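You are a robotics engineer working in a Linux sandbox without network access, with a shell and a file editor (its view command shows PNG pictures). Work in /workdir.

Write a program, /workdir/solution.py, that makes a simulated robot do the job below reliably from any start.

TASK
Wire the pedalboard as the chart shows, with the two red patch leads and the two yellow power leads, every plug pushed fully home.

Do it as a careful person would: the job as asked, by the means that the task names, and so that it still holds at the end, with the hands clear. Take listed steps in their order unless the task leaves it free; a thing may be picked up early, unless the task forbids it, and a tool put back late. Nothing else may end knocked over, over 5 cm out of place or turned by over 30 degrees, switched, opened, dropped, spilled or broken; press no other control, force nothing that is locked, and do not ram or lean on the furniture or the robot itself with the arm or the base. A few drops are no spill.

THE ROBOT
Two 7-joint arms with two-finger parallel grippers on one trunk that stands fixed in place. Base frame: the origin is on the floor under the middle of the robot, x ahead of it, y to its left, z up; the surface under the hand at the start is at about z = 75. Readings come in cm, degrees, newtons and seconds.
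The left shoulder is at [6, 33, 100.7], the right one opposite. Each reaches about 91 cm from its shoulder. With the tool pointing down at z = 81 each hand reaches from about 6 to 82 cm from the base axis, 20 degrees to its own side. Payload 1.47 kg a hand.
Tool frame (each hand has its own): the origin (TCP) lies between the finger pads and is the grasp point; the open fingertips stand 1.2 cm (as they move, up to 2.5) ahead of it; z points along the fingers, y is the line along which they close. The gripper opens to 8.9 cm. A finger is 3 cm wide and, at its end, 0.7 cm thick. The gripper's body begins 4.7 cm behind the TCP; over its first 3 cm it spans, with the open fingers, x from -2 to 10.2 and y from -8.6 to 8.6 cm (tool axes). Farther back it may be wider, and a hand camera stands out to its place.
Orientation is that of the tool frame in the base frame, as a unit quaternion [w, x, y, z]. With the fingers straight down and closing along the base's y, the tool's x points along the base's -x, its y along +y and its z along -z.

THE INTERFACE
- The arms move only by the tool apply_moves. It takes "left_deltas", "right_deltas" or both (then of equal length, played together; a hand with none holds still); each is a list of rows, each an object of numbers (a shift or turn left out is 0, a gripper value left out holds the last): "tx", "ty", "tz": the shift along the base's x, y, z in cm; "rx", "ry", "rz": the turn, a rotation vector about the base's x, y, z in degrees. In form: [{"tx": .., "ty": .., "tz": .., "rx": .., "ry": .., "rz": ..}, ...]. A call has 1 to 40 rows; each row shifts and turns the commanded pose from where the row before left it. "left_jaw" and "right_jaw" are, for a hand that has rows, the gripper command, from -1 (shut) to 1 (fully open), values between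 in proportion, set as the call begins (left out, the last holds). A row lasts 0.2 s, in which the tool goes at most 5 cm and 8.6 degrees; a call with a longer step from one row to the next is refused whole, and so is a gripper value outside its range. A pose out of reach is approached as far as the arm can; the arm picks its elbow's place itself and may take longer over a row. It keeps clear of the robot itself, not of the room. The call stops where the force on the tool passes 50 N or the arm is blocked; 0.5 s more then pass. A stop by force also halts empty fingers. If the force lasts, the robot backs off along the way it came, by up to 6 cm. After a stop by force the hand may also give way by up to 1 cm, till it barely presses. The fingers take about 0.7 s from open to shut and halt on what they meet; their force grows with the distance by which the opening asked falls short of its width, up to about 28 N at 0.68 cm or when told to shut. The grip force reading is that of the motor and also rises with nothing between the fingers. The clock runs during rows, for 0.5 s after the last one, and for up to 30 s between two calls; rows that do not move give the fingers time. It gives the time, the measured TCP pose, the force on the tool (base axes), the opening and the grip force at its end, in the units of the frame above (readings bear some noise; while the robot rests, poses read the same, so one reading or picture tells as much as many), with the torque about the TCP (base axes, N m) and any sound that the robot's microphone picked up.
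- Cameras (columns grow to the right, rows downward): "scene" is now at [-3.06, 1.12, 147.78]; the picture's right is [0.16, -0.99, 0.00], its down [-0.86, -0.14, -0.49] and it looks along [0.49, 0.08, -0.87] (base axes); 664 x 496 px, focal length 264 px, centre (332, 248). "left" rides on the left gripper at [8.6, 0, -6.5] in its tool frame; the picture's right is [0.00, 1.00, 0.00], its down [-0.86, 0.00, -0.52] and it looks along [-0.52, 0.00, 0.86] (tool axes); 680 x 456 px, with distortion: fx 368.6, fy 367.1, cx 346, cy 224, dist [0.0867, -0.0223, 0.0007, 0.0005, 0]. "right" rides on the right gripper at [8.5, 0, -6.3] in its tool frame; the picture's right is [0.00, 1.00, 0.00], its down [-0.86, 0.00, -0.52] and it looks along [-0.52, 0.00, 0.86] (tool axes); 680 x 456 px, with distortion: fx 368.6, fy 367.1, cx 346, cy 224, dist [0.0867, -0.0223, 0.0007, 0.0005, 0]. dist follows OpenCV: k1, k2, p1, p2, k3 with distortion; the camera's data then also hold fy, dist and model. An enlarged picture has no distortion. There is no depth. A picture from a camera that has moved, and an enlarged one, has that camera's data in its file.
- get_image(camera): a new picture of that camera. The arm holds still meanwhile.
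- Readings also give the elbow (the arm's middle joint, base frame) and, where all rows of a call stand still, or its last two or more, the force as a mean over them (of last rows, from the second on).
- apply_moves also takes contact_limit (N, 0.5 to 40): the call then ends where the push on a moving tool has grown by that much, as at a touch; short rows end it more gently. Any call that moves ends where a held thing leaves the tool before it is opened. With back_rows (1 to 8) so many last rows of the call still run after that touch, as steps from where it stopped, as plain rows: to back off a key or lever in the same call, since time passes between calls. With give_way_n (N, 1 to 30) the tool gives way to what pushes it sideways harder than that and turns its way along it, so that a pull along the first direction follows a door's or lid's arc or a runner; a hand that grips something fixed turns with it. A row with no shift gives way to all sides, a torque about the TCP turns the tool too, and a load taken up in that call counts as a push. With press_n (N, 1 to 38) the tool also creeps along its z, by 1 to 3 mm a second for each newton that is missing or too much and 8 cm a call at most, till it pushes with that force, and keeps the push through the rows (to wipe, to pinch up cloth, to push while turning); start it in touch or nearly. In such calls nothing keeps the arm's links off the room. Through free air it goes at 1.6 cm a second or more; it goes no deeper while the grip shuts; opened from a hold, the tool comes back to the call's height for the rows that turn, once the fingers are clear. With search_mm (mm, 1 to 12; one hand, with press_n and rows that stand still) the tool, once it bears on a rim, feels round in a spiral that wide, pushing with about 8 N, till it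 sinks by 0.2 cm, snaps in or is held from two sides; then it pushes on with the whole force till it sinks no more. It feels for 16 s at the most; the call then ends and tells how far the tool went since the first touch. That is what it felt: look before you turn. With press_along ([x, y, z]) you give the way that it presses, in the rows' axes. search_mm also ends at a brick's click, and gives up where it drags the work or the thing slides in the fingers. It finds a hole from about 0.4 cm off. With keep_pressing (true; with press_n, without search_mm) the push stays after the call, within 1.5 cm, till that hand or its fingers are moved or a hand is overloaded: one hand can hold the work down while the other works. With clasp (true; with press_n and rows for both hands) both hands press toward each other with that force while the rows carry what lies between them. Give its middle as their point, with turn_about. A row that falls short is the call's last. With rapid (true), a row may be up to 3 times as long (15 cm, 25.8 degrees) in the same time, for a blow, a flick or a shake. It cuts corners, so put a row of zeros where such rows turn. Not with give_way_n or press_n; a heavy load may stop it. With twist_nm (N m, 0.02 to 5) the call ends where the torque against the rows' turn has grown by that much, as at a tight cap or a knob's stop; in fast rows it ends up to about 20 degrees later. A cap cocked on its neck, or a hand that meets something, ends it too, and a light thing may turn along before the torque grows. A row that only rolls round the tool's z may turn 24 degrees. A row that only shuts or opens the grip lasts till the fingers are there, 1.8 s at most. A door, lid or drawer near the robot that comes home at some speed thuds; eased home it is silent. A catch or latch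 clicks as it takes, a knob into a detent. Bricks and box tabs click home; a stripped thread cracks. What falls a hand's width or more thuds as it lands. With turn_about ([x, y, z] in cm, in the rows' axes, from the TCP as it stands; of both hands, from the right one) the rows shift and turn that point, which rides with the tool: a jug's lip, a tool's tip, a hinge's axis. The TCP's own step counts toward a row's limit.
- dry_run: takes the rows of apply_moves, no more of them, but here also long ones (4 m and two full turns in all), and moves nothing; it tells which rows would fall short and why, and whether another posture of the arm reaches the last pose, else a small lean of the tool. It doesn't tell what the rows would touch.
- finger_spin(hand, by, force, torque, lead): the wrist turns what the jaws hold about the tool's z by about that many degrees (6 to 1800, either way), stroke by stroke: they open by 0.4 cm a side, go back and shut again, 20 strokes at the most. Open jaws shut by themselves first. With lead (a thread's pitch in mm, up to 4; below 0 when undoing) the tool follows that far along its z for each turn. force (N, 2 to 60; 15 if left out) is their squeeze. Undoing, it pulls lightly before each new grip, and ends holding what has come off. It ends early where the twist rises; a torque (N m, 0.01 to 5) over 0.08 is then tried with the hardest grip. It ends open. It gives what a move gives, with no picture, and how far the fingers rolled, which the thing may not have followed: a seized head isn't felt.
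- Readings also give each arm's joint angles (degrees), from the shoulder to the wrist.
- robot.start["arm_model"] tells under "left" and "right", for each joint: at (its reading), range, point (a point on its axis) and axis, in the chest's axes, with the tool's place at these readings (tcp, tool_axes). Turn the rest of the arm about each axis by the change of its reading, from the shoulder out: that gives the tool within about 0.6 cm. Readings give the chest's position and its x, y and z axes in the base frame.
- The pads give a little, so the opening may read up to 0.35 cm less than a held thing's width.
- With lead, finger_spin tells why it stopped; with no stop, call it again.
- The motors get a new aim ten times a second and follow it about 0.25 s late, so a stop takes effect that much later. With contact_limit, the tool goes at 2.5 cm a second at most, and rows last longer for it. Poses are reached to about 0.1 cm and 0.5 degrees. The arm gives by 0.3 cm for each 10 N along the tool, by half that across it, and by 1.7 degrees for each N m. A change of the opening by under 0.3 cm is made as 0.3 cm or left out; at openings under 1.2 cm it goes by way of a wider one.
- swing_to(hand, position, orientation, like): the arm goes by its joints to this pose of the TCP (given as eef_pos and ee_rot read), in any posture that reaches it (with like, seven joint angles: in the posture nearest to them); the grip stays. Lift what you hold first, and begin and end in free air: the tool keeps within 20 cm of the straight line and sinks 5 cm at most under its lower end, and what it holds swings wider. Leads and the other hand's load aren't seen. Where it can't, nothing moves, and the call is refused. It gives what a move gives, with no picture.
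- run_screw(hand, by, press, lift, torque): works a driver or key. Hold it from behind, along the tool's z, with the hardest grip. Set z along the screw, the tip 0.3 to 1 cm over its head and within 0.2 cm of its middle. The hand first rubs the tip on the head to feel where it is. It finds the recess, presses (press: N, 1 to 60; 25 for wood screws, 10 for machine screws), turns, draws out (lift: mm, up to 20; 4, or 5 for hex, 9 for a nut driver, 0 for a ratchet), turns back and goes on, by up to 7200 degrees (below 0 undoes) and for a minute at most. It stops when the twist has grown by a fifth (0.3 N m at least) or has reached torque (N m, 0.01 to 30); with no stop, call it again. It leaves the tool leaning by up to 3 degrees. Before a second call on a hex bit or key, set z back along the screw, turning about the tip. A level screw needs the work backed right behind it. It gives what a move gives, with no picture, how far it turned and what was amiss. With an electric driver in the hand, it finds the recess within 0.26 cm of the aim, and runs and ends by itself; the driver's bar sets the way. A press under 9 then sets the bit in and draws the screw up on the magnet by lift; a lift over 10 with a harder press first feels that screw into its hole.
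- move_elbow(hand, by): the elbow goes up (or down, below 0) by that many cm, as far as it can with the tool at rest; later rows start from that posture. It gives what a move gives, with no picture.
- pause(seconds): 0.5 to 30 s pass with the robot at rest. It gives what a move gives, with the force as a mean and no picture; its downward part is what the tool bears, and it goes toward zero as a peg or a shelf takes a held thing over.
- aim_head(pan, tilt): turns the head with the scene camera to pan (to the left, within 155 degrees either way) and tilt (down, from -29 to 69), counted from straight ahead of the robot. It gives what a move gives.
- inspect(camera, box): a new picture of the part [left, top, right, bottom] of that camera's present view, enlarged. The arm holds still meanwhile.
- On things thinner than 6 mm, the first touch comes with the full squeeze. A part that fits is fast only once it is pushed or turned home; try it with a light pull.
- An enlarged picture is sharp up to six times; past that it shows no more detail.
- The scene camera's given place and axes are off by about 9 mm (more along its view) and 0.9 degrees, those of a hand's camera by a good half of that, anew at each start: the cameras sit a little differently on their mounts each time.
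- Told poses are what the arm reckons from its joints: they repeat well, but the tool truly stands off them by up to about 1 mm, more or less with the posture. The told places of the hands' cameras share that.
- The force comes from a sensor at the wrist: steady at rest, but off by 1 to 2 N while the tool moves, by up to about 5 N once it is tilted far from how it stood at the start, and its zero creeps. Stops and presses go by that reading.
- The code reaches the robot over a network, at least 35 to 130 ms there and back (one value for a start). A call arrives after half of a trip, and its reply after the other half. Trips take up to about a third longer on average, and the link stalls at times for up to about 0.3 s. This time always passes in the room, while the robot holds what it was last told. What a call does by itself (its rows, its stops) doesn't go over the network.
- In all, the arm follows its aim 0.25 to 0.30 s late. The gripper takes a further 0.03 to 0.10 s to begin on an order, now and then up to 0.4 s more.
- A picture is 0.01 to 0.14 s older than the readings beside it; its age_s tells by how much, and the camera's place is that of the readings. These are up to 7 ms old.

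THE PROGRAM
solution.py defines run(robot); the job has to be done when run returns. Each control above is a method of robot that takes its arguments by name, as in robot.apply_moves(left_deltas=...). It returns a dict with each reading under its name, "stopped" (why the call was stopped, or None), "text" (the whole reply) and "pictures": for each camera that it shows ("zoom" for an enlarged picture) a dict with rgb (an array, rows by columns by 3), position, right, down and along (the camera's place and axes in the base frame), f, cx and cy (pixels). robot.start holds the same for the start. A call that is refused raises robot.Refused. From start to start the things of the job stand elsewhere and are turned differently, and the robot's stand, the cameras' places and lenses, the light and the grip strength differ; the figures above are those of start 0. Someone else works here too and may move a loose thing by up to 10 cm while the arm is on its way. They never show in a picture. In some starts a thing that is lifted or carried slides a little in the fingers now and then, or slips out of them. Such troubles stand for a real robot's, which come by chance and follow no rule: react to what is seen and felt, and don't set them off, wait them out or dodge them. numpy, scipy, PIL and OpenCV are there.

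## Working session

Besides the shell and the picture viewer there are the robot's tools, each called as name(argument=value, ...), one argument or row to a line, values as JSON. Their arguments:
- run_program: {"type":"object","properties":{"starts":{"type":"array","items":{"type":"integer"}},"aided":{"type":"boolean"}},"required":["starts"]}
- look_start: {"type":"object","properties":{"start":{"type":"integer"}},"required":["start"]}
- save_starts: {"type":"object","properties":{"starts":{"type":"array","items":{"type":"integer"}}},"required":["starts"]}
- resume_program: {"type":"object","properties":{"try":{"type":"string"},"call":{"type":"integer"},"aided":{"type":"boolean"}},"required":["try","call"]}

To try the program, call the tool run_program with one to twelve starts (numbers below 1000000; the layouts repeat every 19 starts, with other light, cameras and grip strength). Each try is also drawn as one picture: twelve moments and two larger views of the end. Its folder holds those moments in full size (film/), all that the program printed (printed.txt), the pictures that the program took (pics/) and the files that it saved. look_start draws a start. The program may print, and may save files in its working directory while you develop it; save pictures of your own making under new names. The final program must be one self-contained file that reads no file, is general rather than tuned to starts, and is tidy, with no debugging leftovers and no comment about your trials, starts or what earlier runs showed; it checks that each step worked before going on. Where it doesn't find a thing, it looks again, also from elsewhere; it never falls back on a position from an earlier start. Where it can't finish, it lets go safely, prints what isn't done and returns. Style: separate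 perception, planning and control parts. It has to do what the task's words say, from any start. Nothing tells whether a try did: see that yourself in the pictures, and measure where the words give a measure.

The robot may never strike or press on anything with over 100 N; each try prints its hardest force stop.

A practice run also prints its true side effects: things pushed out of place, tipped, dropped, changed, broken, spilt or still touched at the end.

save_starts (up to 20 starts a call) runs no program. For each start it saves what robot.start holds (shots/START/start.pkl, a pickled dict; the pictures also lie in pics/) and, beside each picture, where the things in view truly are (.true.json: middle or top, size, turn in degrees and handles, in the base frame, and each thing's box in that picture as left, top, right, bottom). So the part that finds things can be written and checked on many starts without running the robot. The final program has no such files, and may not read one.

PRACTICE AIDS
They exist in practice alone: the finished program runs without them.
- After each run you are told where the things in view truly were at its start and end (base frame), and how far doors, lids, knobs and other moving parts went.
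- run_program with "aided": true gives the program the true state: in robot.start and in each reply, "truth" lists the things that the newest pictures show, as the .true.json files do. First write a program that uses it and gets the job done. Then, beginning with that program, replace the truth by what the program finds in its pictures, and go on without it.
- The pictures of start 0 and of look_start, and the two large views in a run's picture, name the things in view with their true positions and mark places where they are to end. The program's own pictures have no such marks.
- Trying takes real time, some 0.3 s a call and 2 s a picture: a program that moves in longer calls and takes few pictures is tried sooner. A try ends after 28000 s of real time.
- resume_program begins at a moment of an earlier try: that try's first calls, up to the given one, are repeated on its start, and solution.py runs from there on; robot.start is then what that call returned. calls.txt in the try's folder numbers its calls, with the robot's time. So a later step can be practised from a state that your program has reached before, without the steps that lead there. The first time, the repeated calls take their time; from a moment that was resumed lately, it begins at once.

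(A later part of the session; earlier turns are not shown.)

run_program(
  starts=[409,410,411,412,413,414,415,416,417,418,419,420],
  aided=false,
)

```text
start 409: the program ran to its end; ended at 776 s after 363 calls; force stops 0; side effects: none; picture: runs/055_start409/film.png
truly, at the start (base frame, cm): red patch lead middle [46.5, 34.8, 75.4]; jack plug middle [50.0, 25.8, 75.7], turned -177.0 degrees; jack plug middle [44.0, 25.4, 75.7], turned -177.0 degrees; red patch lead middle [48.3, -5.8, 75.4]; jack plug middle [44.5, 3.2, 75.7], turned 5.0 degrees; jack plug middle [50.5, 3.7, 75.7], turned 5.0 degrees; yellow power lead middle [49.0, 24.8, 75.2]; power plug middle [47.4, 13.1, 75.5], turned 157.0 degrees; power plug middle [41.8, 15.4, 75.5], turned 157.0 degrees; yellow power lead middle [38.6, -4.8, 75.2]; power plug middle [35.3, 6.5, 75.5], turned 1.0 degrees; power plug middle [41.3, 6.7, 75.5], turned 1.0 degrees; pedalboard middle [62.7, 13.5, 79.7], turned -86.0 degrees; purple key switch middle [50.7, -32.8, 76.5], turned -180.0 degrees
truly, at the end (base frame, cm): red patch lead middle [46.1, 24.8, 79.4]; jack plug middle [55.1, 27.8, 80.4], turned -87.0 degrees; jack plug middle [55.3, 23.0, 80.4], turned -86.0 degrees; red patch lead middle [46.9, 12.6, 79.5]; jack plug middle [55.8, 15.5, 80.4], turned -86.0 degrees; jack plug middle [56.2, 10.7, 80.4], turned -86.0 degrees; yellow power lead middle [49.6, 4.8, 78.6]; power plug middle [56.7, -9.4, 80.4], turned -86.0 degrees; power plug middle [54.9, 19.2, 80.4], turned -86.0 degrees; yellow power lead middle [45.6, 0.0, 77.3]; power plug middle [55.7, 6.8, 80.4], turned -87.0 degrees; power plug middle [56.5, -5.6, 80.4], turned -86.0 degrees; purple key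 switch middle [50.7, -32.8, 76.5], turned -180.0 degrees; keypad case middle [55.9, -51.0, 76.7], turned -90.0 degrees; blue key switch middle [54.9, -37.2, 76.5], turned 0.0 degrees; switch rack middle [54.9, -35.0, 75.5], turned -90.0 degrees

start 410: the program ran to its end; ended at 766 s after 344 calls; force stops 0; side effects: none; picture: runs/055_start410/film.png
truly, at the start (base frame, cm): red patch lead middle [42.5, 7.8, 75.4]; jack plug middle [45.2, -1.5, 75.7], turned 178.0 degrees; jack plug middle [39.2, -1.2, 75.7], turned 178.0 degrees; red patch lead middle [41.3, -23.0, 75.4]; jack plug middle [40.0, -13.4, 75.7], turned -11.0 degrees; jack plug middle [45.9, -14.6, 75.7], turned -11.0 degrees; yellow power lead middle [37.4, 18.9, 75.2]; power plug middle [36.6, 7.1, 75.5], turned 161.0 degrees; power plug middle [30.9, 9.0, 75.5], turned 161.0 degrees; yellow power lead middle [26.7, -20.2, 75.1]; power plug middle [29.5, -8.7, 75.5], turned -29.0 degrees; power plug middle [34.8, -11.6, 75.5], turned -29.0 degrees; pedalboard middle [57.7, -9.7, 79.7], turned -84.0 degrees; wiring chart middle [79.8, -3.4, 88.3], turned -96.0 degrees; purple key switch middle [45.7, -52.8, 76.5], turned -180.0 degrees; orange key switch middle [54.1, -52.8, 76.5], turned -90.0 degrees
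truly, at the end (base frame, cm): red patch lead middle [41.8, -0.4, 78.9]; jack plug middle [49.9, -0.5, 80.4], turned -84.0 degrees; jack plug middle [49.4, 4.3, 80.4], turned -83.0 degrees; red patch lead middle [42.7, -10.0, 79.1]; jack plug middle [51.3, -12.8, 80.4], turned -85.0 degrees; jack plug middle [50.6, -8.1, 80.4], turned -83.0 degrees; yellow power lead middle [43.3, -19.3, 78.0]; power plug middle [49.6, -4.3, 80.4], turned -84.0 degrees; power plug middle [52.7, -32.8, 80.4], turned -84.0 degrees; yellow power lead middle [41.3, -24.1, 77.1]; power plug middle [50.9, -16.7, 80.4], turned -84.0 degrees; power plug middle [52.2, -29.0, 80.4], turned -84.0 degrees; purple key switch middle [45.7, -52.8, 76.5], turned -180.0 degrees; blue key switch middle [49.9, -57.2, 76.5], turned 0.0 degrees; switch rack middle [49.9, -55.0, 75.5], turned -90.0 degrees; orange key switch middle [54.1, -52.8, 76.5], turned -90.0 degrees

start 411: the program ran to its end; ended at 1195 s after 556 calls; force stops 0; side effects: none; picture: runs/055_start411/film.png
truly, at the start (base frame, cm): red patch lead middle [52.0, 30.3, 75.4]; jack plug middle [55.5, 21.3, 75.7], turned -177.0 degrees; jack plug middle [49.5, 20.9, 75.7], turned -177.0 degrees; red patch lead middle [51.7, -5.9, 75.5]; jack plug middle [49.8, 3.6, 75.7], turned -6.0 degrees; jack plug middle [56.0, 2.8, 75.7], turned -7.0 degrees; yellow power lead middle [38.8, 37.0, 75.2]; power plug middle [47.5, 29.0, 75.5], turned -147.0 degrees; power plug middle [42.5, 25.7, 75.5], turned -147.0 degrees; yellow power lead middle [47.4, 1.8, 75.2]; power plug middle [45.0, 13.4, 75.5], turned -3.0 degrees; power plug middle [51.0, 13.1, 75.5], turned -3.0 degrees; pedalboard middle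 [65.3, 9.2, 79.7], turned -89.0 degrees; purple key switch middle [55.7, -32.8, 76.5], turned -180.0 degrees; orange key switch middle [64.1, -32.8, 76.5], turned -90.0 degrees; switch rack middle [59.9, -35.0, 75.5], turned -90.0 degrees
truly, at the end (base frame, cm): red patch lead middle [50.5, 19.9, 79.0]; jack plug middle [58.5, 19.1, 80.4], turned -89.0 degrees; jack plug middle [58.4, 23.8, 80.4], turned -88.0 degrees; red patch lead middle [50.4, 10.2, 78.2]; jack plug middle [58.6, 11.5, 80.4], turned -89.0 degrees; jack plug middle [58.7, 6.6, 80.4], turned -87.0 degrees; yellow power lead middle [50.1, 0.7, 78.4]; power plug middle [58.3, -13.4, 80.4], turned 90.0 degrees; power plug middle [57.8, 15.2, 80.4], turned 91.0 degrees; yellow power lead middle [47.9, -2.9, 77.1]; power plug middle [58.1, 2.8, 80.4], turned -89.0 degrees; power plug middle [58.3, -9.5, 80.4], turned -89.0 degrees; purple key switch middle [55.7, -32.8, 76.5], turned -180.0 degrees; keypad case middle [60.9, -51.0, 76.7], turned -90.0 degrees; blue key switch middle [59.9, -37.2, 76.5], turned 0.0 degrees

start 412: the program ran to its end; ended at 824 s after 370 calls; force stops 0; side effects: none; picture: runs/055_start412/film.png
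truly, at the start (base frame, cm): red patch lead middle [50.2, 15.0, 75.4]; jack plug middle [56.7, 7.9, 75.7], turned -155.0 degrees; jack plug middle [51.3, 5.4, 75.7], turned -155.0 degrees; red patch lead middle [51.2, -26.3, 75.4]; jack plug middle [50.9, -16.6, 75.7], turned -16.0 degrees; jack plug middle [56.6, -18.3, 75.7], turned -16.0 degrees; yellow power lead middle [40.4, 17.3, 75.2]; power plug middle [45.8, 6.8, 75.5], turned -167.0 degrees; power plug middle [40.0, 5.4, 75.5], turned -167.0 degrees; yellow power lead middle [48.6, -16.6, 75.2]; power plug middle [47.9, -6.8, 75.5], turned 14.0 degrees; power plug middle [53.7, -5.3, 75.5], turned 14.0 degrees
truly, at the end (base frame, cm): red patch lead middle [52.0, 2.0, 79.5]; jack plug middle [61.1, 4.7, 80.4], turned -89.0 degrees; jack plug middle [61.2, -0.1, 80.4], turned -88.0 degrees; red patch lead middle [53.4, -9.0, 79.1]; jack plug middle [61.5, -12.4, 80.4], turned -89.0 degrees; jack plug middle [61.4, -7.7, 80.4], turned -88.0 degrees; yellow power lead middle [53.1, -18.3, 77.8]; power plug middle [60.5, -3.9, 80.4], turned -89.0 degrees; power plug middle [61.3, -32.5, 80.4], turned -89.0 degrees; yellow power lead middle [51.3, -20.3, 77.1]; power plug middle [61.2, -28.7, 80.4], turned -88.0 degrees; purple key switch middle [55.7, -52.8, 76.5], turned -180.0 degrees; blue key switch middle [59.9, -57.2, 76.5], turned 0.0 degrees; switch rack middle [59.9, -55.0, 75.5], turned -90.0 degrees

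start 413: the program ran to its end; ended at 774 s after 346 calls; force stops 0; side effects: none; picture: runs/055_start413/film.png
truly, at the start (base frame, cm): red patch lead middle [57.6, 33.2, 75.4]; jack plug middle [57.5, 23.5, 75.7], turned 161.0 degrees; jack plug middle [51.8, 25.5, 75.7], turned 161.0 degrees; red patch lead middle [54.8, -5.2, 75.5]; jack plug middle [52.1, 4.0, 75.7], turned -2.0 degrees; jack plug middle [58.0, 3.9, 75.7], turned -1.0 degrees; yellow power lead middle [47.6, 28.7, 75.2]; power plug middle [47.5, 16.8, 75.5], turned 165.0 degrees; power plug middle [41.7, 18.4, 75.5], turned 165.0 degrees; yellow power lead middle [52.7, -16.1, 75.2]; power plug middle [47.1, -5.7, 75.5], turned 14.0 degrees; power plug middle [52.9, -4.2, 75.5], turned 14.0 degrees; pedalboard middle [66.9, 10.6, 79.7], turned -90.0 degrees; purple key switch middle [55.7, -32.8, 76.5], turned -180.0 degrees
truly, at the end (base frame, cm): red patch lead middle [51.1, 22.9, 79.5]; jack plug middle [60.3, 25.4, 80.4], turned -90.0 degrees; jack plug middle [60.3, 20.6, 80.4], turned -90.0 degrees; red patch lead middle [51.1, 10.8, 79.5]; jack plug middle [60.2, 13.0, 80.4], turned -90.0 degrees; jack plug middle [60.2, 8.2, 80.4], turned -90.0 degrees; yellow power lead middle [51.6, 2.5, 78.0]; power plug middle [59.5, 16.8, 80.4], turned -89.0 degrees; power plug middle [59.5, -11.8, 80.4], turned -91.0 degrees; yellow power lead middle [50.6, -2.7, 77.4]; power plug middle [59.5, -8.0, 80.4], turned 90.0 degrees; power plug middle [59.5, 4.4, 80.4], turned 90.0 degrees; purple key switch middle [55.7, -32.8, 76.5], turned -180.0 degrees; keypad case middle [60.9, -51.0, 76.7], turned -90.0 degrees; blue key switch middle [59.9, -37.2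, 76.5], turned 0.0 degrees

start 414: the program ran to its end; ended at 785 s after 357 calls; force stops 0; side effects: none; picture: runs/055_start414/film.png
truly, at the start (base frame, cm): red patch lead middle [45.2, 20.3, 75.4]; jack plug middle [50.9, 12.5, 75.7], turned -162.0 degrees; jack plug middle [45.2, 10.6, 75.7], turned -162.0 degrees; red patch lead middle [50.7, -14.2, 75.4]; jack plug middle [45.4, -6.1, 75.7], turned 15.0 degrees; jack plug middle [51.2, -4.5, 75.7], turned 15.0 degrees; yellow power lead middle [33.5, 23.7, 75.2]; power plug middle [40.1, 13.9, 75.5], turned -161.0 degrees; power plug middle [34.5, 11.9, 75.5], turned -161.0 degrees; yellow power lead middle [38.5, -24.5, 75.2]; power plug middle [35.7, -13.0, 75.5], turned -1.0 degrees; power plug middle [41.7, -13.1, 75.5], turned -1.0 degrees; pedalboard middle [61.7, 1.6, 79.7], turned -87.0 degrees
truly, at the end (base frame, cm): red patch lead middle [46.5, 12.0, 79.0]; jack plug middle [54.6, 11.3, 80.4], turned -88.0 degrees; jack plug middle [54.4, 16.1, 80.4], turned -87.0 degrees; red patch lead middle [45.9, 1.0, 79.5]; jack plug middle [54.9, 3.7, 80.4], turned -88.0 degrees; jack plug middle [55.1, -1.1, 80.4], turned -87.0 degrees; yellow power lead middle [46.8, -7.1, 78.0]; power plug middle [54.1, 7.5, 80.4], turned -87.0 degrees; power plug middle [55.2, -21.1, 80.4], turned -87.0 degrees; yellow power lead middle [44.5, -11.4, 77.1]; power plug middle [54.6, -4.9, 80.4], turned -88.0 degrees; power plug middle [55.1, -17.3, 80.4], turned -87.0 degrees; purple key switch middle [50.7, -42.8, 76.5], turned -180.0 degrees; blue key switch middle [54.9, -47.2, 76.5], turned 0.0 degrees; switch rack middle [54.9, -45.0, 75.5], turned -90.0 degrees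; keypad case middle [55.9, -61.0, 76.7], turned -90.0 degrees

start 415: the program ran to its end; ended at 793 s after 362 calls; force stops 0; side effects: none; picture: runs/055_start415/film.png
truly, at the start (base frame, cm): red patch lead middle [49.1, 6.2, 75.4]; jack plug middle [52.7, -2.8, 75.7], turned -176.0 degrees; jack plug middle [46.7, -3.2, 75.7], turned -176.0 degrees; red patch lead middle [50.1, -29.1, 75.4]; jack plug middle [45.1, -20.9, 75.7], turned 13.0 degrees; jack plug middle [51.0, -19.5, 75.7], turned 13.0 degrees; yellow power lead middle [37.2, 16.7, 75.2]; power plug middle [40.0, 5.2, 75.5], turned 179.0 degrees; power plug middle [34.0, 5.4, 75.5], turned 179.0 degrees; yellow power lead middle [39.8, -23.0, 75.2]; power plug middle [39.7, -11.5, 75.5], turned -8.0 degrees; power plug middle [45.7, -12.4, 75.5], turned -8.0 degrees; purple key switch middle [50.7, -52.8, 76.5], turned -180.0 degrees; pedalboard middle [63.1, -9.4, 79.7], turned -92.0 degrees; orange key switch middle [59.1, -52.8, 76.5], turned -90.0 degrees; switch rack middle [54.9, -55.0, 75.5], turned -90.0 degrees
truly, at the end (base frame, cm): red patch lead middle [48.8, 2.2, 78.9]; jack plug middle [56.8, 0.9, 80.4], turned -93.0 degrees; jack plug middle [57.0, 5.6, 80.4], turned -92.0 degrees; red patch lead middle [47.3, -8.7, 79.5]; jack plug middle [56.5, -6.7, 80.4], turned -92.0 degrees; jack plug middle [56.3, -11.5, 80.4], turned -92.0 degrees; yellow power lead middle [47.6, -16.9, 77.8]; power plug middle [55.9, -2.9, 80.4], turned -92.0 degrees; power plug middle [54.8, -31.5, 80.4], turned -92.0 degrees; yellow power lead middle [45.1, -20.1, 77.1]; power plug middle [55.5, -15.3, 80.4], turned -92.0 degrees; power plug middle [55.0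, -27.7, 80.4], turned -92.0 degrees; purple key switch middle [50.7, -52.8, 76.5], turned -180.0 degrees; blue key switch middle [54.9, -57.2, 76.5], turned 0.0 degrees; switch rack middle [54.9, -55.0, 75.5], turned -90.0 degrees; orange key switch middle [59.1, -52.8, 76.5], turned -90.0 degrees

start 416: the program ran to its end; ended at 802 s after 366 calls; force stops 0; side effects: none; picture: runs/055_start416/film.png
truly, at the start (base frame, cm): red patch lead middle [43.7, 20.7, 75.4]; jack plug middle [46.8, 11.6, 75.7], turned -179.0 degrees; jack plug middle [40.8, 11.5, 75.7], turned -179.0 degrees; red patch lead middle [42.2, -14.4, 75.4]; jack plug middle [39.9, -5.0, 75.7], turned -4.0 degrees; jack plug middle [45.9, -5.5, 75.7], turned -4.0 degrees; yellow power lead middle [30.1, 17.8, 75.2]; power plug middle [34.1, 6.7, 75.5], turned -175.0 degrees; power plug middle [28.1, 6.2, 75.5], turned -175.0 degrees; yellow power lead middle [31.3, -14.4, 75.2]; power plug middle [27.5, -3.2, 75.5], turned 4.0 degrees; power plug middle [33.5, -2.8, 75.5], turned 4.0 degrees; pedalboard middle [57.5, -2.6, 79.7], turned -93.0 degrees; purple key switch middle [45.7, -42.8, 76.5], turned -180.0 degrees
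truly, at the end (base frame, cm): red patch lead middle [42.4, 10.5, 79.5]; jack plug middle [51.7, 12.6, 80.4], turned -93.0 degrees; jack plug middle [51.4, 7.8, 80.4], turned -93.0 degrees; red patch lead middle [41.8, -1.5, 79.5]; jack plug middle [51.0, 0.2, 80.4], turned -93.0 degrees; jack plug middle [50.7, -4.6, 80.4], turned -93.0 degrees; yellow power lead middle [41.8, -9.8, 78.0]; power plug middle [50.5, 4.0, 80.4], turned -93.0 degrees; power plug middle [49.0, -24.5, 80.4], turned -93.0 degrees; yellow power lead middle [39.2, -14.0, 77.1]; power plug middle [49.8, -8.4, 80.4], turned -93.0 degrees; power plug middle [49.2, -20.7, 80.4], turned -93.0 degrees; purple key switch middle [45.7, -42.8, 76.5], turned -180.0 degrees; blue key switch middle [49.9, -47.2, 76.5], turned 0.0 degrees; switch rack middle [49.9, -45.0, 75.5], turned -90.0 degrees; orange key switch middle [54.1, -42.8, 76.5], turned -90.0 degrees

start 417: the program ran to its end; ended at 782 s after 363 calls; force stops 0; side effects: none; picture: runs/055_start417/film.png
truly, at the start (base frame, cm): red patch lead middle [47.2, 23.9, 75.4]; jack plug middle [47.7, 14.3, 75.7], turned 165.0 degrees; jack plug middle [41.9, 15.8, 75.7], turned 165.0 degrees; red patch lead middle [48.7, -5.7, 75.4]; jack plug middle [41.9, 1.2, 75.7], turned 26.0 degrees; jack plug middle [47.3, 3.9, 75.7], turned 26.0 degrees; yellow power lead middle [33.7, 20.0, 75.2]; power plug middle [36.8, 8.6, 75.5], turned -180.0 degrees; power plug middle [30.8, 8.6, 75.5], turned -180.0 degrees; yellow power lead middle [34.7, -21.1, 75.2]; power plug middle [30.5, -10.0, 75.5], turned 6.0 degrees; power plug middle [36.5, -9.4, 75.5], turned 6.0 degrees; pedalboard middle [58.0, 4.1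, 79.7], turned -88.0 degrees; purple key switch middle [45.7, -42.8, 76.5], turned -180.0 degrees; orange key switch middle [54.1, -42.8, 76.5], turned -90.0 degrees; switch rack middle [49.9, -45.0, 75.5], turned -90.0 degrees
truly, at the end (base frame, cm): red patch lead middle [41.9, 15.9, 79.5]; jack plug middle [50.9, 18.7, 80.4], turned -88.0 degrees; jack plug middle [51.1, 13.9, 80.4], turned -88.0 degrees; red patch lead middle [42.2, 3.7, 79.5]; jack plug middle [51.2, 6.3, 80.4], turned -88.0 degrees; jack plug middle [51.4, 1.5, 80.4], turned -88.0 degrees; yellow power lead middle [43.0, -4.4, 78.0]; power plug middle [50.5, 10.0, 80.4], turned -88.0 degrees; power plug middle [51.3, -18.5, 80.4], turned -89.0 degrees; yellow power lead middle [40.7, -8.9, 77.1]; power plug middle [50.9, -2.4, 80.4], turned -88.0 degrees; power plug middle [51.2, -14.7, 80.4], turned -88.0 degrees; purple key switch middle [45.7, -42.8, 76.5], turned -180.0 degrees; blue key switch middle [49.9, -47.2, 76.5], turned 0.0 degrees; switch rack middle [49.9, -45.0, 75.5], turned -90.0 degrees; orange key switch middle [54.1, -42.8, 76.5], turned -90.0 degrees

start 418: the program ran to its end; ended at 742 s after 348 calls; force stops 0; side effects: none; picture: runs/055_start418/film.png
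truly, at the start (base frame, cm): red patch lead middle [37.6, 11.5, 75.4]; jack plug middle [41.1, 2.5, 75.7], turned -177.0 degrees; jack plug middle [35.1, 2.1, 75.7], turned -177.0 degrees; red patch lead middle [36.2, -21.4, 75.4]; jack plug middle [35.4, -11.8, 75.7], turned -13.0 degrees; jack plug middle [41.3, -13.1, 75.7], turned -13.0 degrees; yellow power lead middle [26.6, 23.4, 75.2]; power plug middle [31.1, 12.5, 75.5], turned -172.0 degrees; power plug middle [25.2, 11.7, 75.5], turned -172.0 degrees; yellow power lead middle [27.3, -14.0, 75.2]; power plug middle [23.8, -2.7, 75.5], turned 3.0 degrees; power plug middle [29.8, -2.4, 75.5], turned 3.0 degrees; pedalboard middle [52.0, -8.0, 79.7], turned -86.0 degrees; wiring chart middle [74.3, -5.1, 88.3], turned -82.0 degrees; purple key switch middle [40.7, -47.8, 76.5], turned -180.0 degrees; orange key switch middle [49.1, -47.8, 76.5], turned -90.0 degrees
truly, at the end (base frame, cm): red patch lead middle [35.4, 3.4, 79.5]; jack plug middle [44.4, 6.4, 80.4], turned -86.0 degrees; jack plug middle [44.6, 1.6, 80.4], turned -86.0 degrees; red patch lead middle [36.2, -8.8, 79.5]; jack plug middle [45.1, -6.0, 80.4], turned -86.0 degrees; jack plug middle [45.5, -10.8, 80.4], turned -86.0 degrees; yellow power lead middle [37.2, -16.9, 78.0]; power plug middle [44.2, -2.3, 80.4], turned -86.0 degrees; power plug middle [46.0, -30.8, 80.4], turned -87.0 degrees; yellow power lead middle [35.0, -21.1, 77.1]; power plug middle [45.0, -14.6, 80.4], turned -86.0 degrees; power plug middle [45.8, -27.0, 80.4], turned -86.0 degrees; purple key switch middle [40.7, -47.8, 76.5], turned -180.0 degrees; blue key switch middle [44.9, -52.2, 76.5], turned 0.0 degrees; switch rack middle [44.9, -50.0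, 75.5], turned -90.0 degrees; orange key switch middle [49.1, -47.8, 76.5], turned -90.0 degrees

start 419: the program ran to its end; ended at 791 s after 366 calls; force stops 0; side effects: none; picture: runs/055_start419/film.png
truly, at the start (base frame, cm): red patch lead middle [52.5, 12.6, 75.4]; jack plug middle [53.3, 2.9, 75.7], turned 167.0 degrees; jack plug middle [47.5, 4.3, 75.7], turned 167.0 degrees; red patch lead middle [52.2, -27.6, 75.4]; jack plug middle [45.9, -20.2, 75.7], turned 22.0 degrees; jack plug middle [51.4, -18.0, 75.7], turned 23.0 degrees; yellow power lead middle [46.5, 0.1, 75.2]; power plug middle [53.1, -10.4, 75.5], turned 176.0 degrees; power plug middle [47.1, -10.0, 75.5], turned 176.0 degrees; yellow power lead middle [37.1, -23.8, 75.2]; power plug middle [35.2, -12.1, 75.5], turned -6.0 degrees; power plug middle [41.2, -12.7, 75.5], turned -6.0 degrees; pedalboard middle [63.8, -7.7, 79.7], turned -91.0 degrees
truly, at the end (base frame, cm): red patch lead middle [48.2, 4.9, 79.5]; jack plug middle [57.4, 7.2, 80.4], turned -91.0 degrees; jack plug middle [57.2, 2.4, 80.4], turned -91.0 degrees; red patch lead middle [48.1, -7.3, 79.3]; jack plug middle [57.2, -5.2, 80.4], turned -91.0 degrees; jack plug middle [57.1, -10.0, 80.4], turned -91.0 degrees; yellow power lead middle [48.7, -15.9, 78.2]; power plug middle [56.6, -1.4, 80.4], turned -91.0 degrees; power plug middle [56.0, -30.0, 80.4], turned -91.0 degrees; yellow power lead middle [45.7, -19.6, 77.4]; power plug middle [56.3, -13.8, 80.4], turned -91.0 degrees; power plug middle [56.0, -26.2, 80.4], turned -91.0 degrees; purple key switch middle [50.7, -52.8, 76.5], turned -180.0 degrees; blue key switch middle [54.9, -57.2, 76.5], turned 0.0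 degrees; switch rack middle [54.9, -55.0, 75.5], turned -90.0 degrees; orange key switch middle [59.1, -52.8, 76.5], turned -90.0 degrees

start 420: the program ran to its end; ended at 861 s after 386 calls; force stops 0; side effects: none; picture: runs/055_start420/film.png
truly, at the start (base frame, cm): red patch lead middle [41.2, 9.7, 75.4]; jack plug middle [42.3, 0.1, 75.7], turned 169.0 degrees; jack plug middle [36.4, 1.3, 75.7], turned 169.0 degrees; red patch lead middle [42.3, -23.0, 75.4]; jack plug middle [36.8, -15.0, 75.7], turned 16.0 degrees; jack plug middle [42.6, -13.4, 75.7], turned 16.0 degrees; yellow power lead middle [27.5, 1.1, 75.2]; power plug middle [28.6, -10.3, 75.5], turned 177.0 degrees; power plug middle [22.6, -10.0, 75.5], turned 177.0 degrees; yellow power lead middle [26.9, -12.3, 75.3]; power plug middle [23.4, -0.8, 75.5], turned -2.0 degrees; power plug middle [29.4, -1.0, 75.5], turned -2.0 degrees; pedalboard middle [53.7, -2.6, 79.7], turned -89.0 degrees; purple key switch middle [40.7, -47.8, 76.5], turned -180.0 degrees; orange key switch middle [49.1, -47.8, 76.5], turned -90.0 degrees
truly, at the end (base frame, cm): red patch lead middle [37.6, 9.4, 79.4]; jack plug middle [46.7, 12.0, 80.4], turned -89.0 degrees; jack plug middle [46.7, 7.2, 80.4], turned -89.0 degrees; red patch lead middle [39.1, -1.5, 78.8]; jack plug middle [47.1, -5.2, 80.4], turned -89.0 degrees; jack plug middle [47.0, -0.4, 80.4], turned -88.0 degrees; yellow power lead middle [40.7, -11.1, 78.0]; power plug middle [46.7, -25.2, 80.4], turned -89.0 degrees; power plug middle [46.2, 3.4, 80.4], turned -89.0 degrees; yellow power lead middle [36.1, -15.7, 77.5]; power plug middle [46.4, -9.0, 80.4], turned -89.0 degrees; power plug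 middle [46.7, -21.4, 80.4], turned -88.0 degrees; purple key switch middle [40.7, -47.8, 76.5], turned -180.0 degrees; blue key switch middle [44.9, -52.2, 76.5], turned 0.0 degrees; switch rack middle [44.9, -50.0, 75.5], turned -90.0 degrees; orange key switch middle [49.1, -47.8, 76.5], turned -90.0 degrees
```

```bash
cd /workdir && for d in runs/055_start*; do echo "== $d"; cat $d/printed.txt | head -20; done; for s in 411 412 413; do ls runs/055_start$s/pics | grep png | tail -4; ls runs/055_start$s/film | tail -3; done
```

```text
== runs/055_start409
== runs/055_start410
== runs/055_start411
== runs/055_start412
== runs/055_start413
== runs/055_start414
== runs/055_start415
== runs/055_start416
== runs/055_start417
== runs/055_start418
== runs/055_start419
== runs/055_start420
589_zoom.png
607_zoom.png
608_zoom.png
609_zoom.png
09_892s.png
10_1056s.png
11_1195s.png
395_zoom.png
412_zoom.png
413_zoom.png
414_zoom.png
09_531s.png
10_665s.png
11_824s.png
364_zoom.png
390_zoom.png
391_zoom.png
392_zoom.png
09_521s.png
10_650s.png
11_774s.png
```

View /workdir/runs/055_start411/film.png

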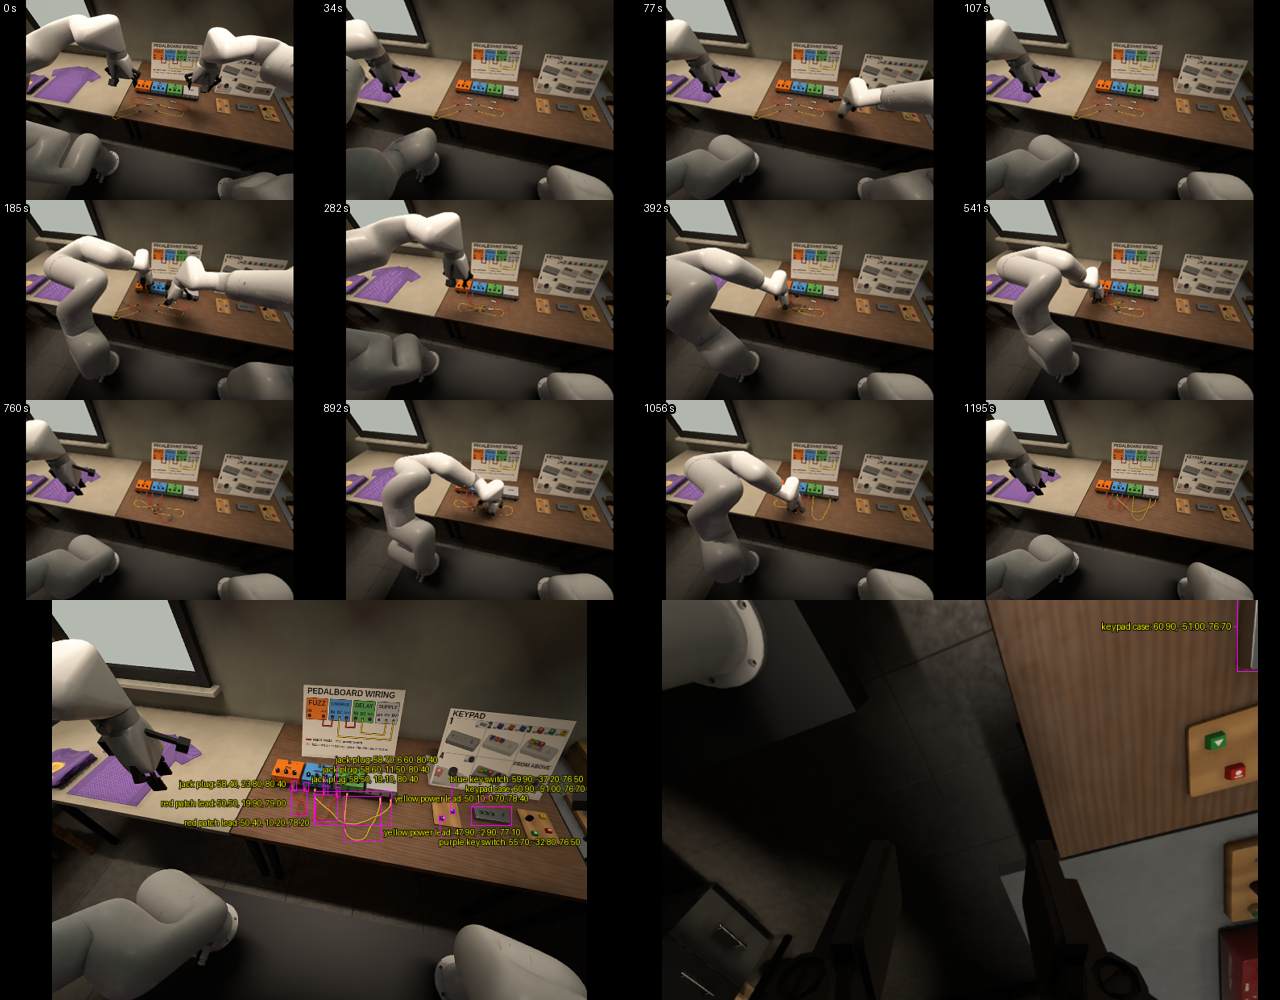

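```bash
cd /workdir && cat w/tile.py | head -30; python w/tile.py w/t055.png 3 0.8 runs/055_start411/pics/60[789]_zoom.png runs/055_start412/pics/41[234]_zoom.png runs/055_start413/pics/39[012]_zoom.png; ls runs/055_start411/ ; ls runs/055_start411/pics | tail -8; cat runs/055_start411/calls.txt | awk '{print $1,$2,$3,$4,$5,$6}' | sed -n 1,5p
```

```text
import sys, cv2, numpy as np
# usage: tile.py out cols scale files...
out,cols,sc=sys.argv[1],int(sys.argv[2]),float(sys.argv[3])
ims=[]
for f in sys.argv[4:]:
    im=cv2.imread(f)
    im=cv2.resize(im,None,fx=sc,fy=sc,interpolation=cv2.INTER_AREA if sc<1 else cv2.INTER_CUBIC)
    cv2.putText(im,'/'.join(f.split('/')[-3::2]),(3,12),0,0.4,(0,255,255),1)
    ims.append(im)
H=max(i.shape[0] for i in ims);W=max(i.shape[1] for i in ims)
rows=(len(ims)+cols-1)//cols
o=np.zeros((rows*H,cols*W,3),np.uint8)
for k,i in enumerate(ims): o[k//cols*H:k//cols*H+i.shape[0],k%cols*W:k%cols*W+i.shape[1]]=i
cv2.imwrite(out,o)
calls.txt
film
film.png
pics
printed.txt
solution.py
589_zoom.json
589_zoom.png
607_zoom.json
607_zoom.png
608_zoom.json
608_zoom.png
609_zoom.json
609_zoom.png
1 3.9 s apply_moves  
2 7.7 s apply_moves  
3 7.8 s get_image  
4 7.9 s inspect  
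5 8.2 s inspect  
```

View /workdir/w/t055.png

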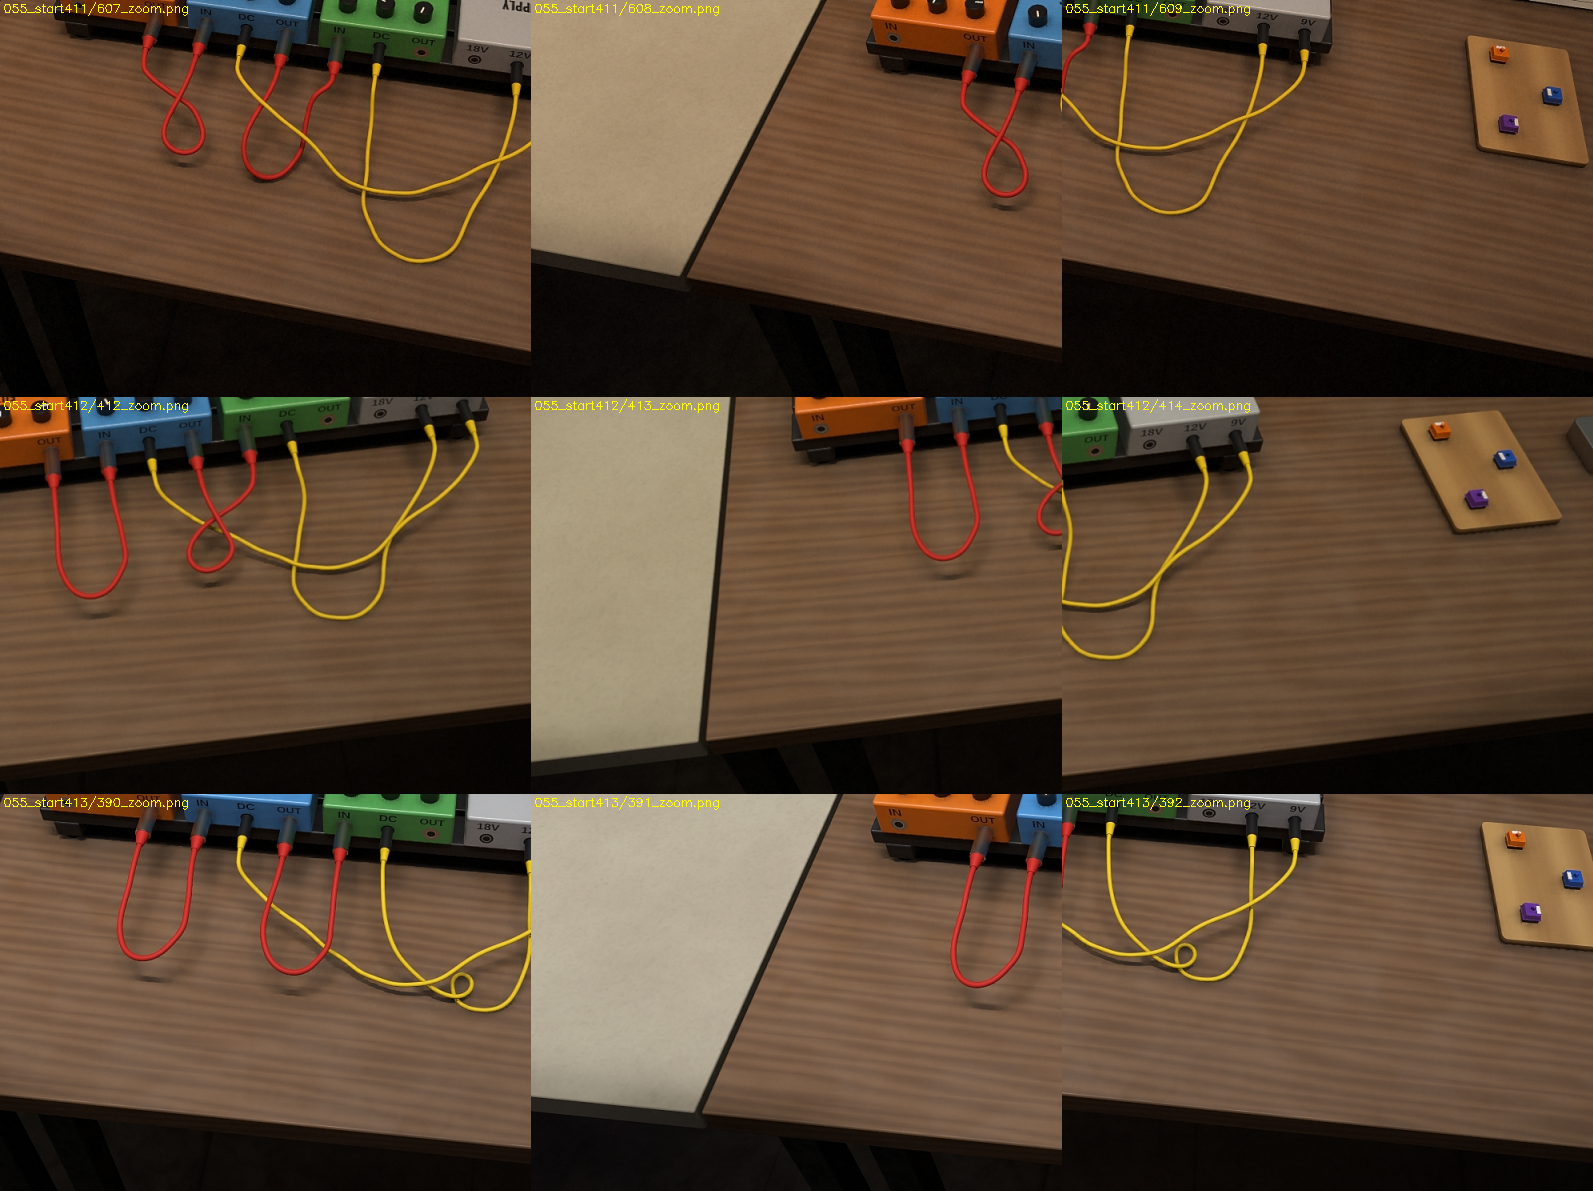

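```bash
cd /workdir && cat > w/depth055.py <<'E'
import numpy as np
# start: board centre, turn, jack plugs, power plugs (true end positions)
D={409:((62.7,13.5),-86,[(55.1,27.8),(55.3,23.0),(55.8,15.5),(56.2,10.7)],[(56.7,-9.4),(54.9,19.2),(55.7,6.8),(56.5,-5.6)]),
410:((57.7,-9.7),-84,[(49.9,-.5),(49.4,4.3),(51.3,-12.8),(50.6,-8.1)],[(49.6,-4.3),(52.7,-32.8),(50.9,-16.7),(52.2,-29.0)]),
411:((65.3,9.2),-89,[(58.5,19.1),(58.4,23.8),(58.6,11.5),(58.7,6.6)],[(58.3,-13.4),(57.8,15.2),(58.1,2.8),(58.3,-9.5)]),
412:(None,-89,[(61.1,4.7),(61.2,-.1),(61.5,-12.4),(61.4,-7.7)],[(60.5,-3.9),(61.3,-32.5),(61.2,-28.7)]),
413:((66.9,10.6),-90,[(60.3,25.4),(60.3,20.6),(60.2,13.0),(60.2,8.2)],[(59.5,16.8),(59.5,-11.8),(59.5,-8.0),(59.5,4.4)]),
414:((61.7,1.6),-87,[(54.6,11.3),(54.4,16.1),(54.9,3.7),(55.1,-1.1)],[(54.1,7.5),(55.2,-21.1),(54.6,-4.9),(55.1,-17.3)]),
415:((63.1,-9.4),-92,[(56.8,.9),(57.0,5.6),(56.5,-6.7),(56.3,-11.5)],[(55.9,-2.9),(54.8,-31.5),(55.5,-15.3),(55.0,-27.7)]),
416:((57.5,-2.6),-93,[(51.7,12.6),(51.4,7.8),(51.0,.2),(50.7,-4.6)],[(50.5,4.0),(49.0,-24.5),(49.8,-8.4),(49.2,-20.7)]),
417:((58.0,4.1),-88,[(50.9,18.7),(51.1,13.9),(51.2,6.3),(51.4,1.5)],[(50.5,10.0),(51.3,-18.5),(50.9,-2.4),(51.2,-14.7)]),
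418:((52.0,-8.0),-86,[(44.4,6.4),(44.6,1.6),(45.1,-6.0),(45.5,-10.8)],[(44.2,-2.3),(46.0,-30.8),(45.0,-14.6),(45.8,-27.0)]),
419:((63.8,-7.7),-91,[(57.4,7.2),(57.2,2.4),(57.2,-5.2),(57.1,-10.0)],[(56.6,-1.4),(56.0,-30.0),(56.3,-13.8),(56.0,-26.2)]),
420:((53.7,-2.6),-89,[(46.7,12.0),(46.7,7.2),(47.1,-5.2),(47.0,-.4)],[(46.7,-25.2),(46.2,3.4),(46.4,-9.0),(46.7,-21.4)])}
for s,(c,a,J,P) in D.items():
    pts=np.array(J+P); kind=np.array([0]*len(J)+[1]*len(P))
    if c is None:
        A=np.c_[pts[:,1],kind==0,kind==1]; k=np.linalg.lstsq(A,pts[:,0],rcond=None)[0]
        print(s,'residuals',np.round(pts[:,0]-A@k,2),'jack-power',round(k[1]-k[2],2)); continue
    best=None
    for da in np.linspace(-.5,.5,21):
        t=np.radians(a+90+da); n=np.array([np.cos(t),np.sin(t)]); u=np.array([-n[1],n[0]])
        d=(pts-c)@n; e=d[kind==0].var()+d[kind==1].var()
        if best is None or e<best[0]: best=(e,d,(pts-c)@u)
    print(s,'jack',np.round(best[1][:4],2),'power',np.round(best[1][4:],2),'along',np.round(best[2],1))
E
python w/depth055.py; for d in runs/055_start*; do echo "== $d $(grep -ci 'left the tool\|slip\|leaves\|thud' $d/calls.txt)"; done; awk '{$1="";$2="";$3="";print}' runs/055_start*/calls.txt | sed 's/[0-9.]\+/N/g' | sort | uniq -c | sort -rn | head -20
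```

```text
409 jack [-6.67 -6.78 -6.76 -6.67] power [-7.45 -7.42 -7.41 -7.4 ] along [ 14.8  10.    2.4  -2.4 -22.5   6.2  -6.2 -18.7]
410 jack [-6.77 -6.75 -6.7  -6.89] power [-7.47 -7.45 -7.51 -7.54] along [ 10.   14.8  -2.4   2.4   6.2 -22.4  -6.2 -18.6]
411 jack [-6.63 -6.64 -6.66 -6.64] power [-7.39 -7.39 -7.31 -7.33] along [ 10.   14.7   2.4  -2.5 -22.5   6.1  -6.3 -18.6]
412 residuals [ 0.03  0.   -0.03 -0.   -0.02  0.01  0.01] jack-power 0.78
413 jack [-6.63 -6.62 -6.7  -6.7 ] power [-7.41 -7.36 -7.37 -7.39] along [ 14.8  10.    2.4  -2.4   6.2 -22.4 -18.6  -6.2]
414 jack [-6.67 -6.66 -6.7  -6.71] power [-7.34 -7.48 -7.38 -7.42] along [ 10.   14.8   2.4  -2.4   6.2 -22.4  -6.2 -18.6]
415 jack [-6.69 -6.67 -6.7  -6.71] power [-7.44 -7.45 -7.37 -7.39] along [ 10.1  14.8   2.4  -2.4   6.2 -22.4  -6.2 -18.6]
416 jack [-6.6  -6.64 -6.64 -6.68] power [-7.34 -7.32 -7.38 -7.33] along [ 14.9  10.1   2.5  -2.4   6.2 -22.3  -6.2 -18.5]
417 jack [-6.7  -6.63 -6.74 -6.67] power [-7.34 -7.31 -7.27 -7.31] along [ 14.8  10.    2.4  -2.4   6.1 -22.4  -6.3 -18.6]
418 jack [-6.67 -6.77 -6.76 -6.67] power [-7.42 -7.44 -7.41 -7.4 ] along [ 14.9  10.1   2.4  -2.4   6.2 -22.4  -6.1 -18.6]
419 jack [-6.7  -6.8  -6.65 -6.65] power [-7.32 -7.35 -7.38 -7.43] along [ 14.8  10.    2.4  -2.4   6.2 -22.5  -6.2 -18.7]
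420 jack [-6.69 -6.79 -6.65 -6.65] power [-7.47 -7.37 -7.43 -7.39] along [ 14.7   9.9  -2.5   2.3 -22.4   6.2  -6.2 -18.6]
== runs/055_start409 0
== runs/055_start410 0
== runs/055_start411 0
== runs/055_start412 0
== runs/055_start413 0
== runs/055_start414 0
== runs/055_start415 0
== runs/055_start416 0
== runs/055_start417 0
== runs/055_start418 0
== runs/055_start419 0
== runs/055_start420 0
   3541    apply_moves
    565    inspect
    286    get_image
     93    dry_run
     24    pause
     18    swing_to
```

```bash
cd /workdir && ls runs/055_start411/pics | grep png | tr '\n' ' '; echo; for s in 409 410 411 412 413 414 415 416 417 418 419 420; do echo "$s zoom $(ls runs/055_start$s/pics | grep -c zoom.png) left $(ls runs/055_start$s/pics | grep -c left.png) right $(ls runs/055_start$s/pics | grep -c right.png)"; done; grep -n "inspect\|get_image\|pause\|swing" runs/055_start411/calls.txt | awk '{printf "%s:%s:%s ", $1,$2,substr($4,1,3)}'
```

```text
000_left.png 000_right.png 000_scene.png 004_scene.png 005_zoom.png 006_zoom.png 007_zoom.png 010_left.png 012_left.png 015_left.png 018_left.png 020_left.png 022_left.png 028_right.png 031_right.png 033_right.png 035_right.png 038_right.png 040_right.png 043_zoom.png 044_zoom.png 045_zoom.png 047_zoom.png 048_zoom.png 066_zoom.png 068_zoom.png 069_zoom.png 074_left.png 084_zoom.png 114_zoom.png 115_zoom.png 116_zoom.png 120_left.png 129_zoom.png 157_zoom.png 158_zoom.png 159_zoom.png 162_zoom.png 163_zoom.png 164_zoom.png 181_zoom.png 182_zoom.png 183_zoom.png 196_zoom.png 197_zoom.png 198_zoom.png 211_zoom.png 212_zoom.png 213_zoom.png 231_zoom.png 232_zoom.png 233_zoom.png 249_zoom.png 250_zoom.png 251_zoom.png 268_zoom.png 269_zoom.png 270_zoom.png 286_zoom.png 287_zoom.png 288_zoom.png 303_zoom.png 304_zoom.png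 305_zoom.png 324_zoom.png 325_zoom.png 326_zoom.png 330_right.png 343_zoom.png 344_zoom.png 345_zoom.png 349_right.png 361_zoom.png 389_zoom.png 390_zoom.png 391_zoom.png 395_left.png 403_zoom.png 412_zoom.png 413_zoom.png 414_zoom.png 418_left.png 428_zoom.png 454_zoom.png 455_zoom.png 456_zoom.png 472_zoom.png 473_zoom.png 474_zoom.png 478_left.png 489_right.png 490_zoom.png 492_right.png 493_zoom.png 500_zoom.png 522_zoom.png 543_zoom.png 544_zoom.png 545_zoom.png 549_left.png 560_right.png 561_zoom.png 563_right.png 564_zoom.png 571_zoom.png 589_zoom.png 607_zoom.png 608_zoom.png 609_zoom.png 
409 zoom 46 left 14 right 11
410 zoom 41 left 11 right 13
411 zoom 81 left 13 right 13
412 zoom 46 left 11 right 14
413 zoom 41 left 13 right 11
414 zoom 44 left 12 right 12
415 zoom 44 left 12 right 13
416 zoom 44 left 13 right 12
417 zoom 44 left 14 right 11
418 zoom 41 left 11 right 13
419 zoom 44 left 13 right 12
420 zoom 49 left 13 right 13
3:3:7.8:get 4:4:7.9:ins 5:5:8.2:ins 6:6:8.2:ins 8:8:13.8:get 10:10:18.8:get 12:12:21.1:get 14:14:25.6:get 16:16:27.3:get 18:18:29.6:get 20:20:35.5:swi 22:22:40.0:get 24:24:45.1:get 26:26:47.4:get 28:28:49.9:get 30:30:51.6:get 32:32:53.9:get 34:34:58.0:ins 35:35:58.1:ins 36:36:69.5:ins 37:37:69.6:ins 38:38:69.7:ins 52:52:107.3:ins 53:53:107.4:ins 54:54:107.5:ins 58:58:115.9:get 66:66:163.1:ins 92:92:198.0:ins 93:93:198.1:ins 94:94:198.2:ins 98:98:208.0:get 105:105:241.6:ins 131:131:276.1:ins 132:132:276.2:ins 133:133:276.3:ins 135:135:282.2:ins 136:136:282.3:ins 137:137:282.4:ins 152:152:313.8:ins 153:153:313.8:ins 154:154:313.9:ins 166:166:339.8:ins 167:167:339.9:ins 168:168:340.0:ins 180:180:366.4:ins 181:181:366.5:ins 182:182:366.6:ins 198:198:398.5:ins 199:199:398.6:ins 200:200:398.6:ins 215:215:429.4:ins 216:216:429.5:ins 217:217:429.6:ins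 232:232:460.4:ins 233:233:460.5:ins 234:234:460.6:ins 249:249:491.9:ins 250:250:492.0:ins 251:251:492.1:ins 265:265:522.0:ins 266:266:522.1:ins 267:267:522.2:ins 285:285:557.5:ins 286:286:557.6:ins 287:287:557.7:ins 291:291:566.6:get 303:303:591.6:ins 304:304:591.7:ins 305:305:591.8:ins 309:309:600.4:get 319:319:649.1:ins 346:346:685.4:ins 347:347:685.5:ins 348:348:685.6:ins 352:352:694.3:get 359:359:725.2:ins 367:367:760.5:ins 368:368:760.6:ins 369:369:760.7:ins 373:373:768.7:get 382:382:802.2:ins 408:408:837.1:ins 409:409:837.2:ins 410:410:837.3:ins 425:425:874.2:ins 426:426:874.3:ins 427:427:874.4:ins 431:431:883.9:get 441:441:927.5:get 442:442:927.6:ins 443:443:930.9:pau 444:444:930.9:get 445:445:931.0:ins 451:451:965.1:ins 469:469:990.4:swi 472:472:1008.5:ins 493:493:1039.2:ins 494:494:1039.2:ins 495:495:1039.3:ins 499:499:1046.9:get 509:509:1090.8:get 510:510:1090.8:ins 511:511:1094.2:pau 512:512:1094.3:get 513:513:1094.3:ins 519:519:1126.1:ins 537:537:1167.2:ins 554:554:1194.4:ins 555:555:1194.5:ins 556:556:1194.5:ins 
```

```bash
cd /workdir && P=runs/055_start411/pics; python w/tile.py w/t055b.png 5 0.5 $P/{047,066,114,157,162,181,196,211,231,249,268,286,303,324,343,389,412,454,472,543}_zoom.png; for s in 409 410 412 413 414 415 416 417 418 419 420; do echo -n "$s: "; ls runs/055_start$s/pics | grep png | sed 's/_zoom.png/z/;s/_left.png/L/;s/_right.png/R/;s/_scene.png/S/' | sed 's/[0-9]*//' | tr -d '\n' | cut -c20-; done
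```

```text
409: zzzzzzzzLzzzzLzzzzLzzzRzzzzLzzzzRLzLzzzzzzLRzRzzzzzzzz
410: zzzzzzzzRzzzzRzzzzRLzLzzzzzzLzzzzRzzzzLRzRzzzzzz
412: zzzzzzzzLzzzzLzzzzRzzzRzzzzRzzzzLRzRzzzzzzLRzRzzzzzzzz
413: zzzzzzzzRzzzzLzzzzRLzLzzzzzzLRzRzzzzzzLzzzzLzzzz
414: zzzzzzzzLzzzzzzzLzzzzRzzzzRzzzzRLzLzzzzzzLRzRzzzzzz
415: zzzzzzzzLzzzzLzzzzLzzzRzzzzRzzzzLRzRzzzzzzLRzRzzzzzz
416: zzzzzzzzLzzzzLzzzzRzzzzLzzzRzzzzRLzLzzzzzzLRzRzzzzzz
417: zzzzzzzzRzzzzLzzzzLzzzRLzLzzzzzzLRzRzzzzzzLzzzzLzzzz
418: zzzzzzzzRzzzzRzzzzRLzLzzzzzzLRzRzzzzzzLzzzzRzzzz
419: zzzzzzzzLzzzzLzzzzRzzzRzzzzRzzzzRLzLzzzzzzRLzLzzzzzz
420: zzzzzzzzLzzzzLzzzzRzzzzRzzzRzzzRzzzzRLzLzzzzzzRLzLzzzzzzzz
```

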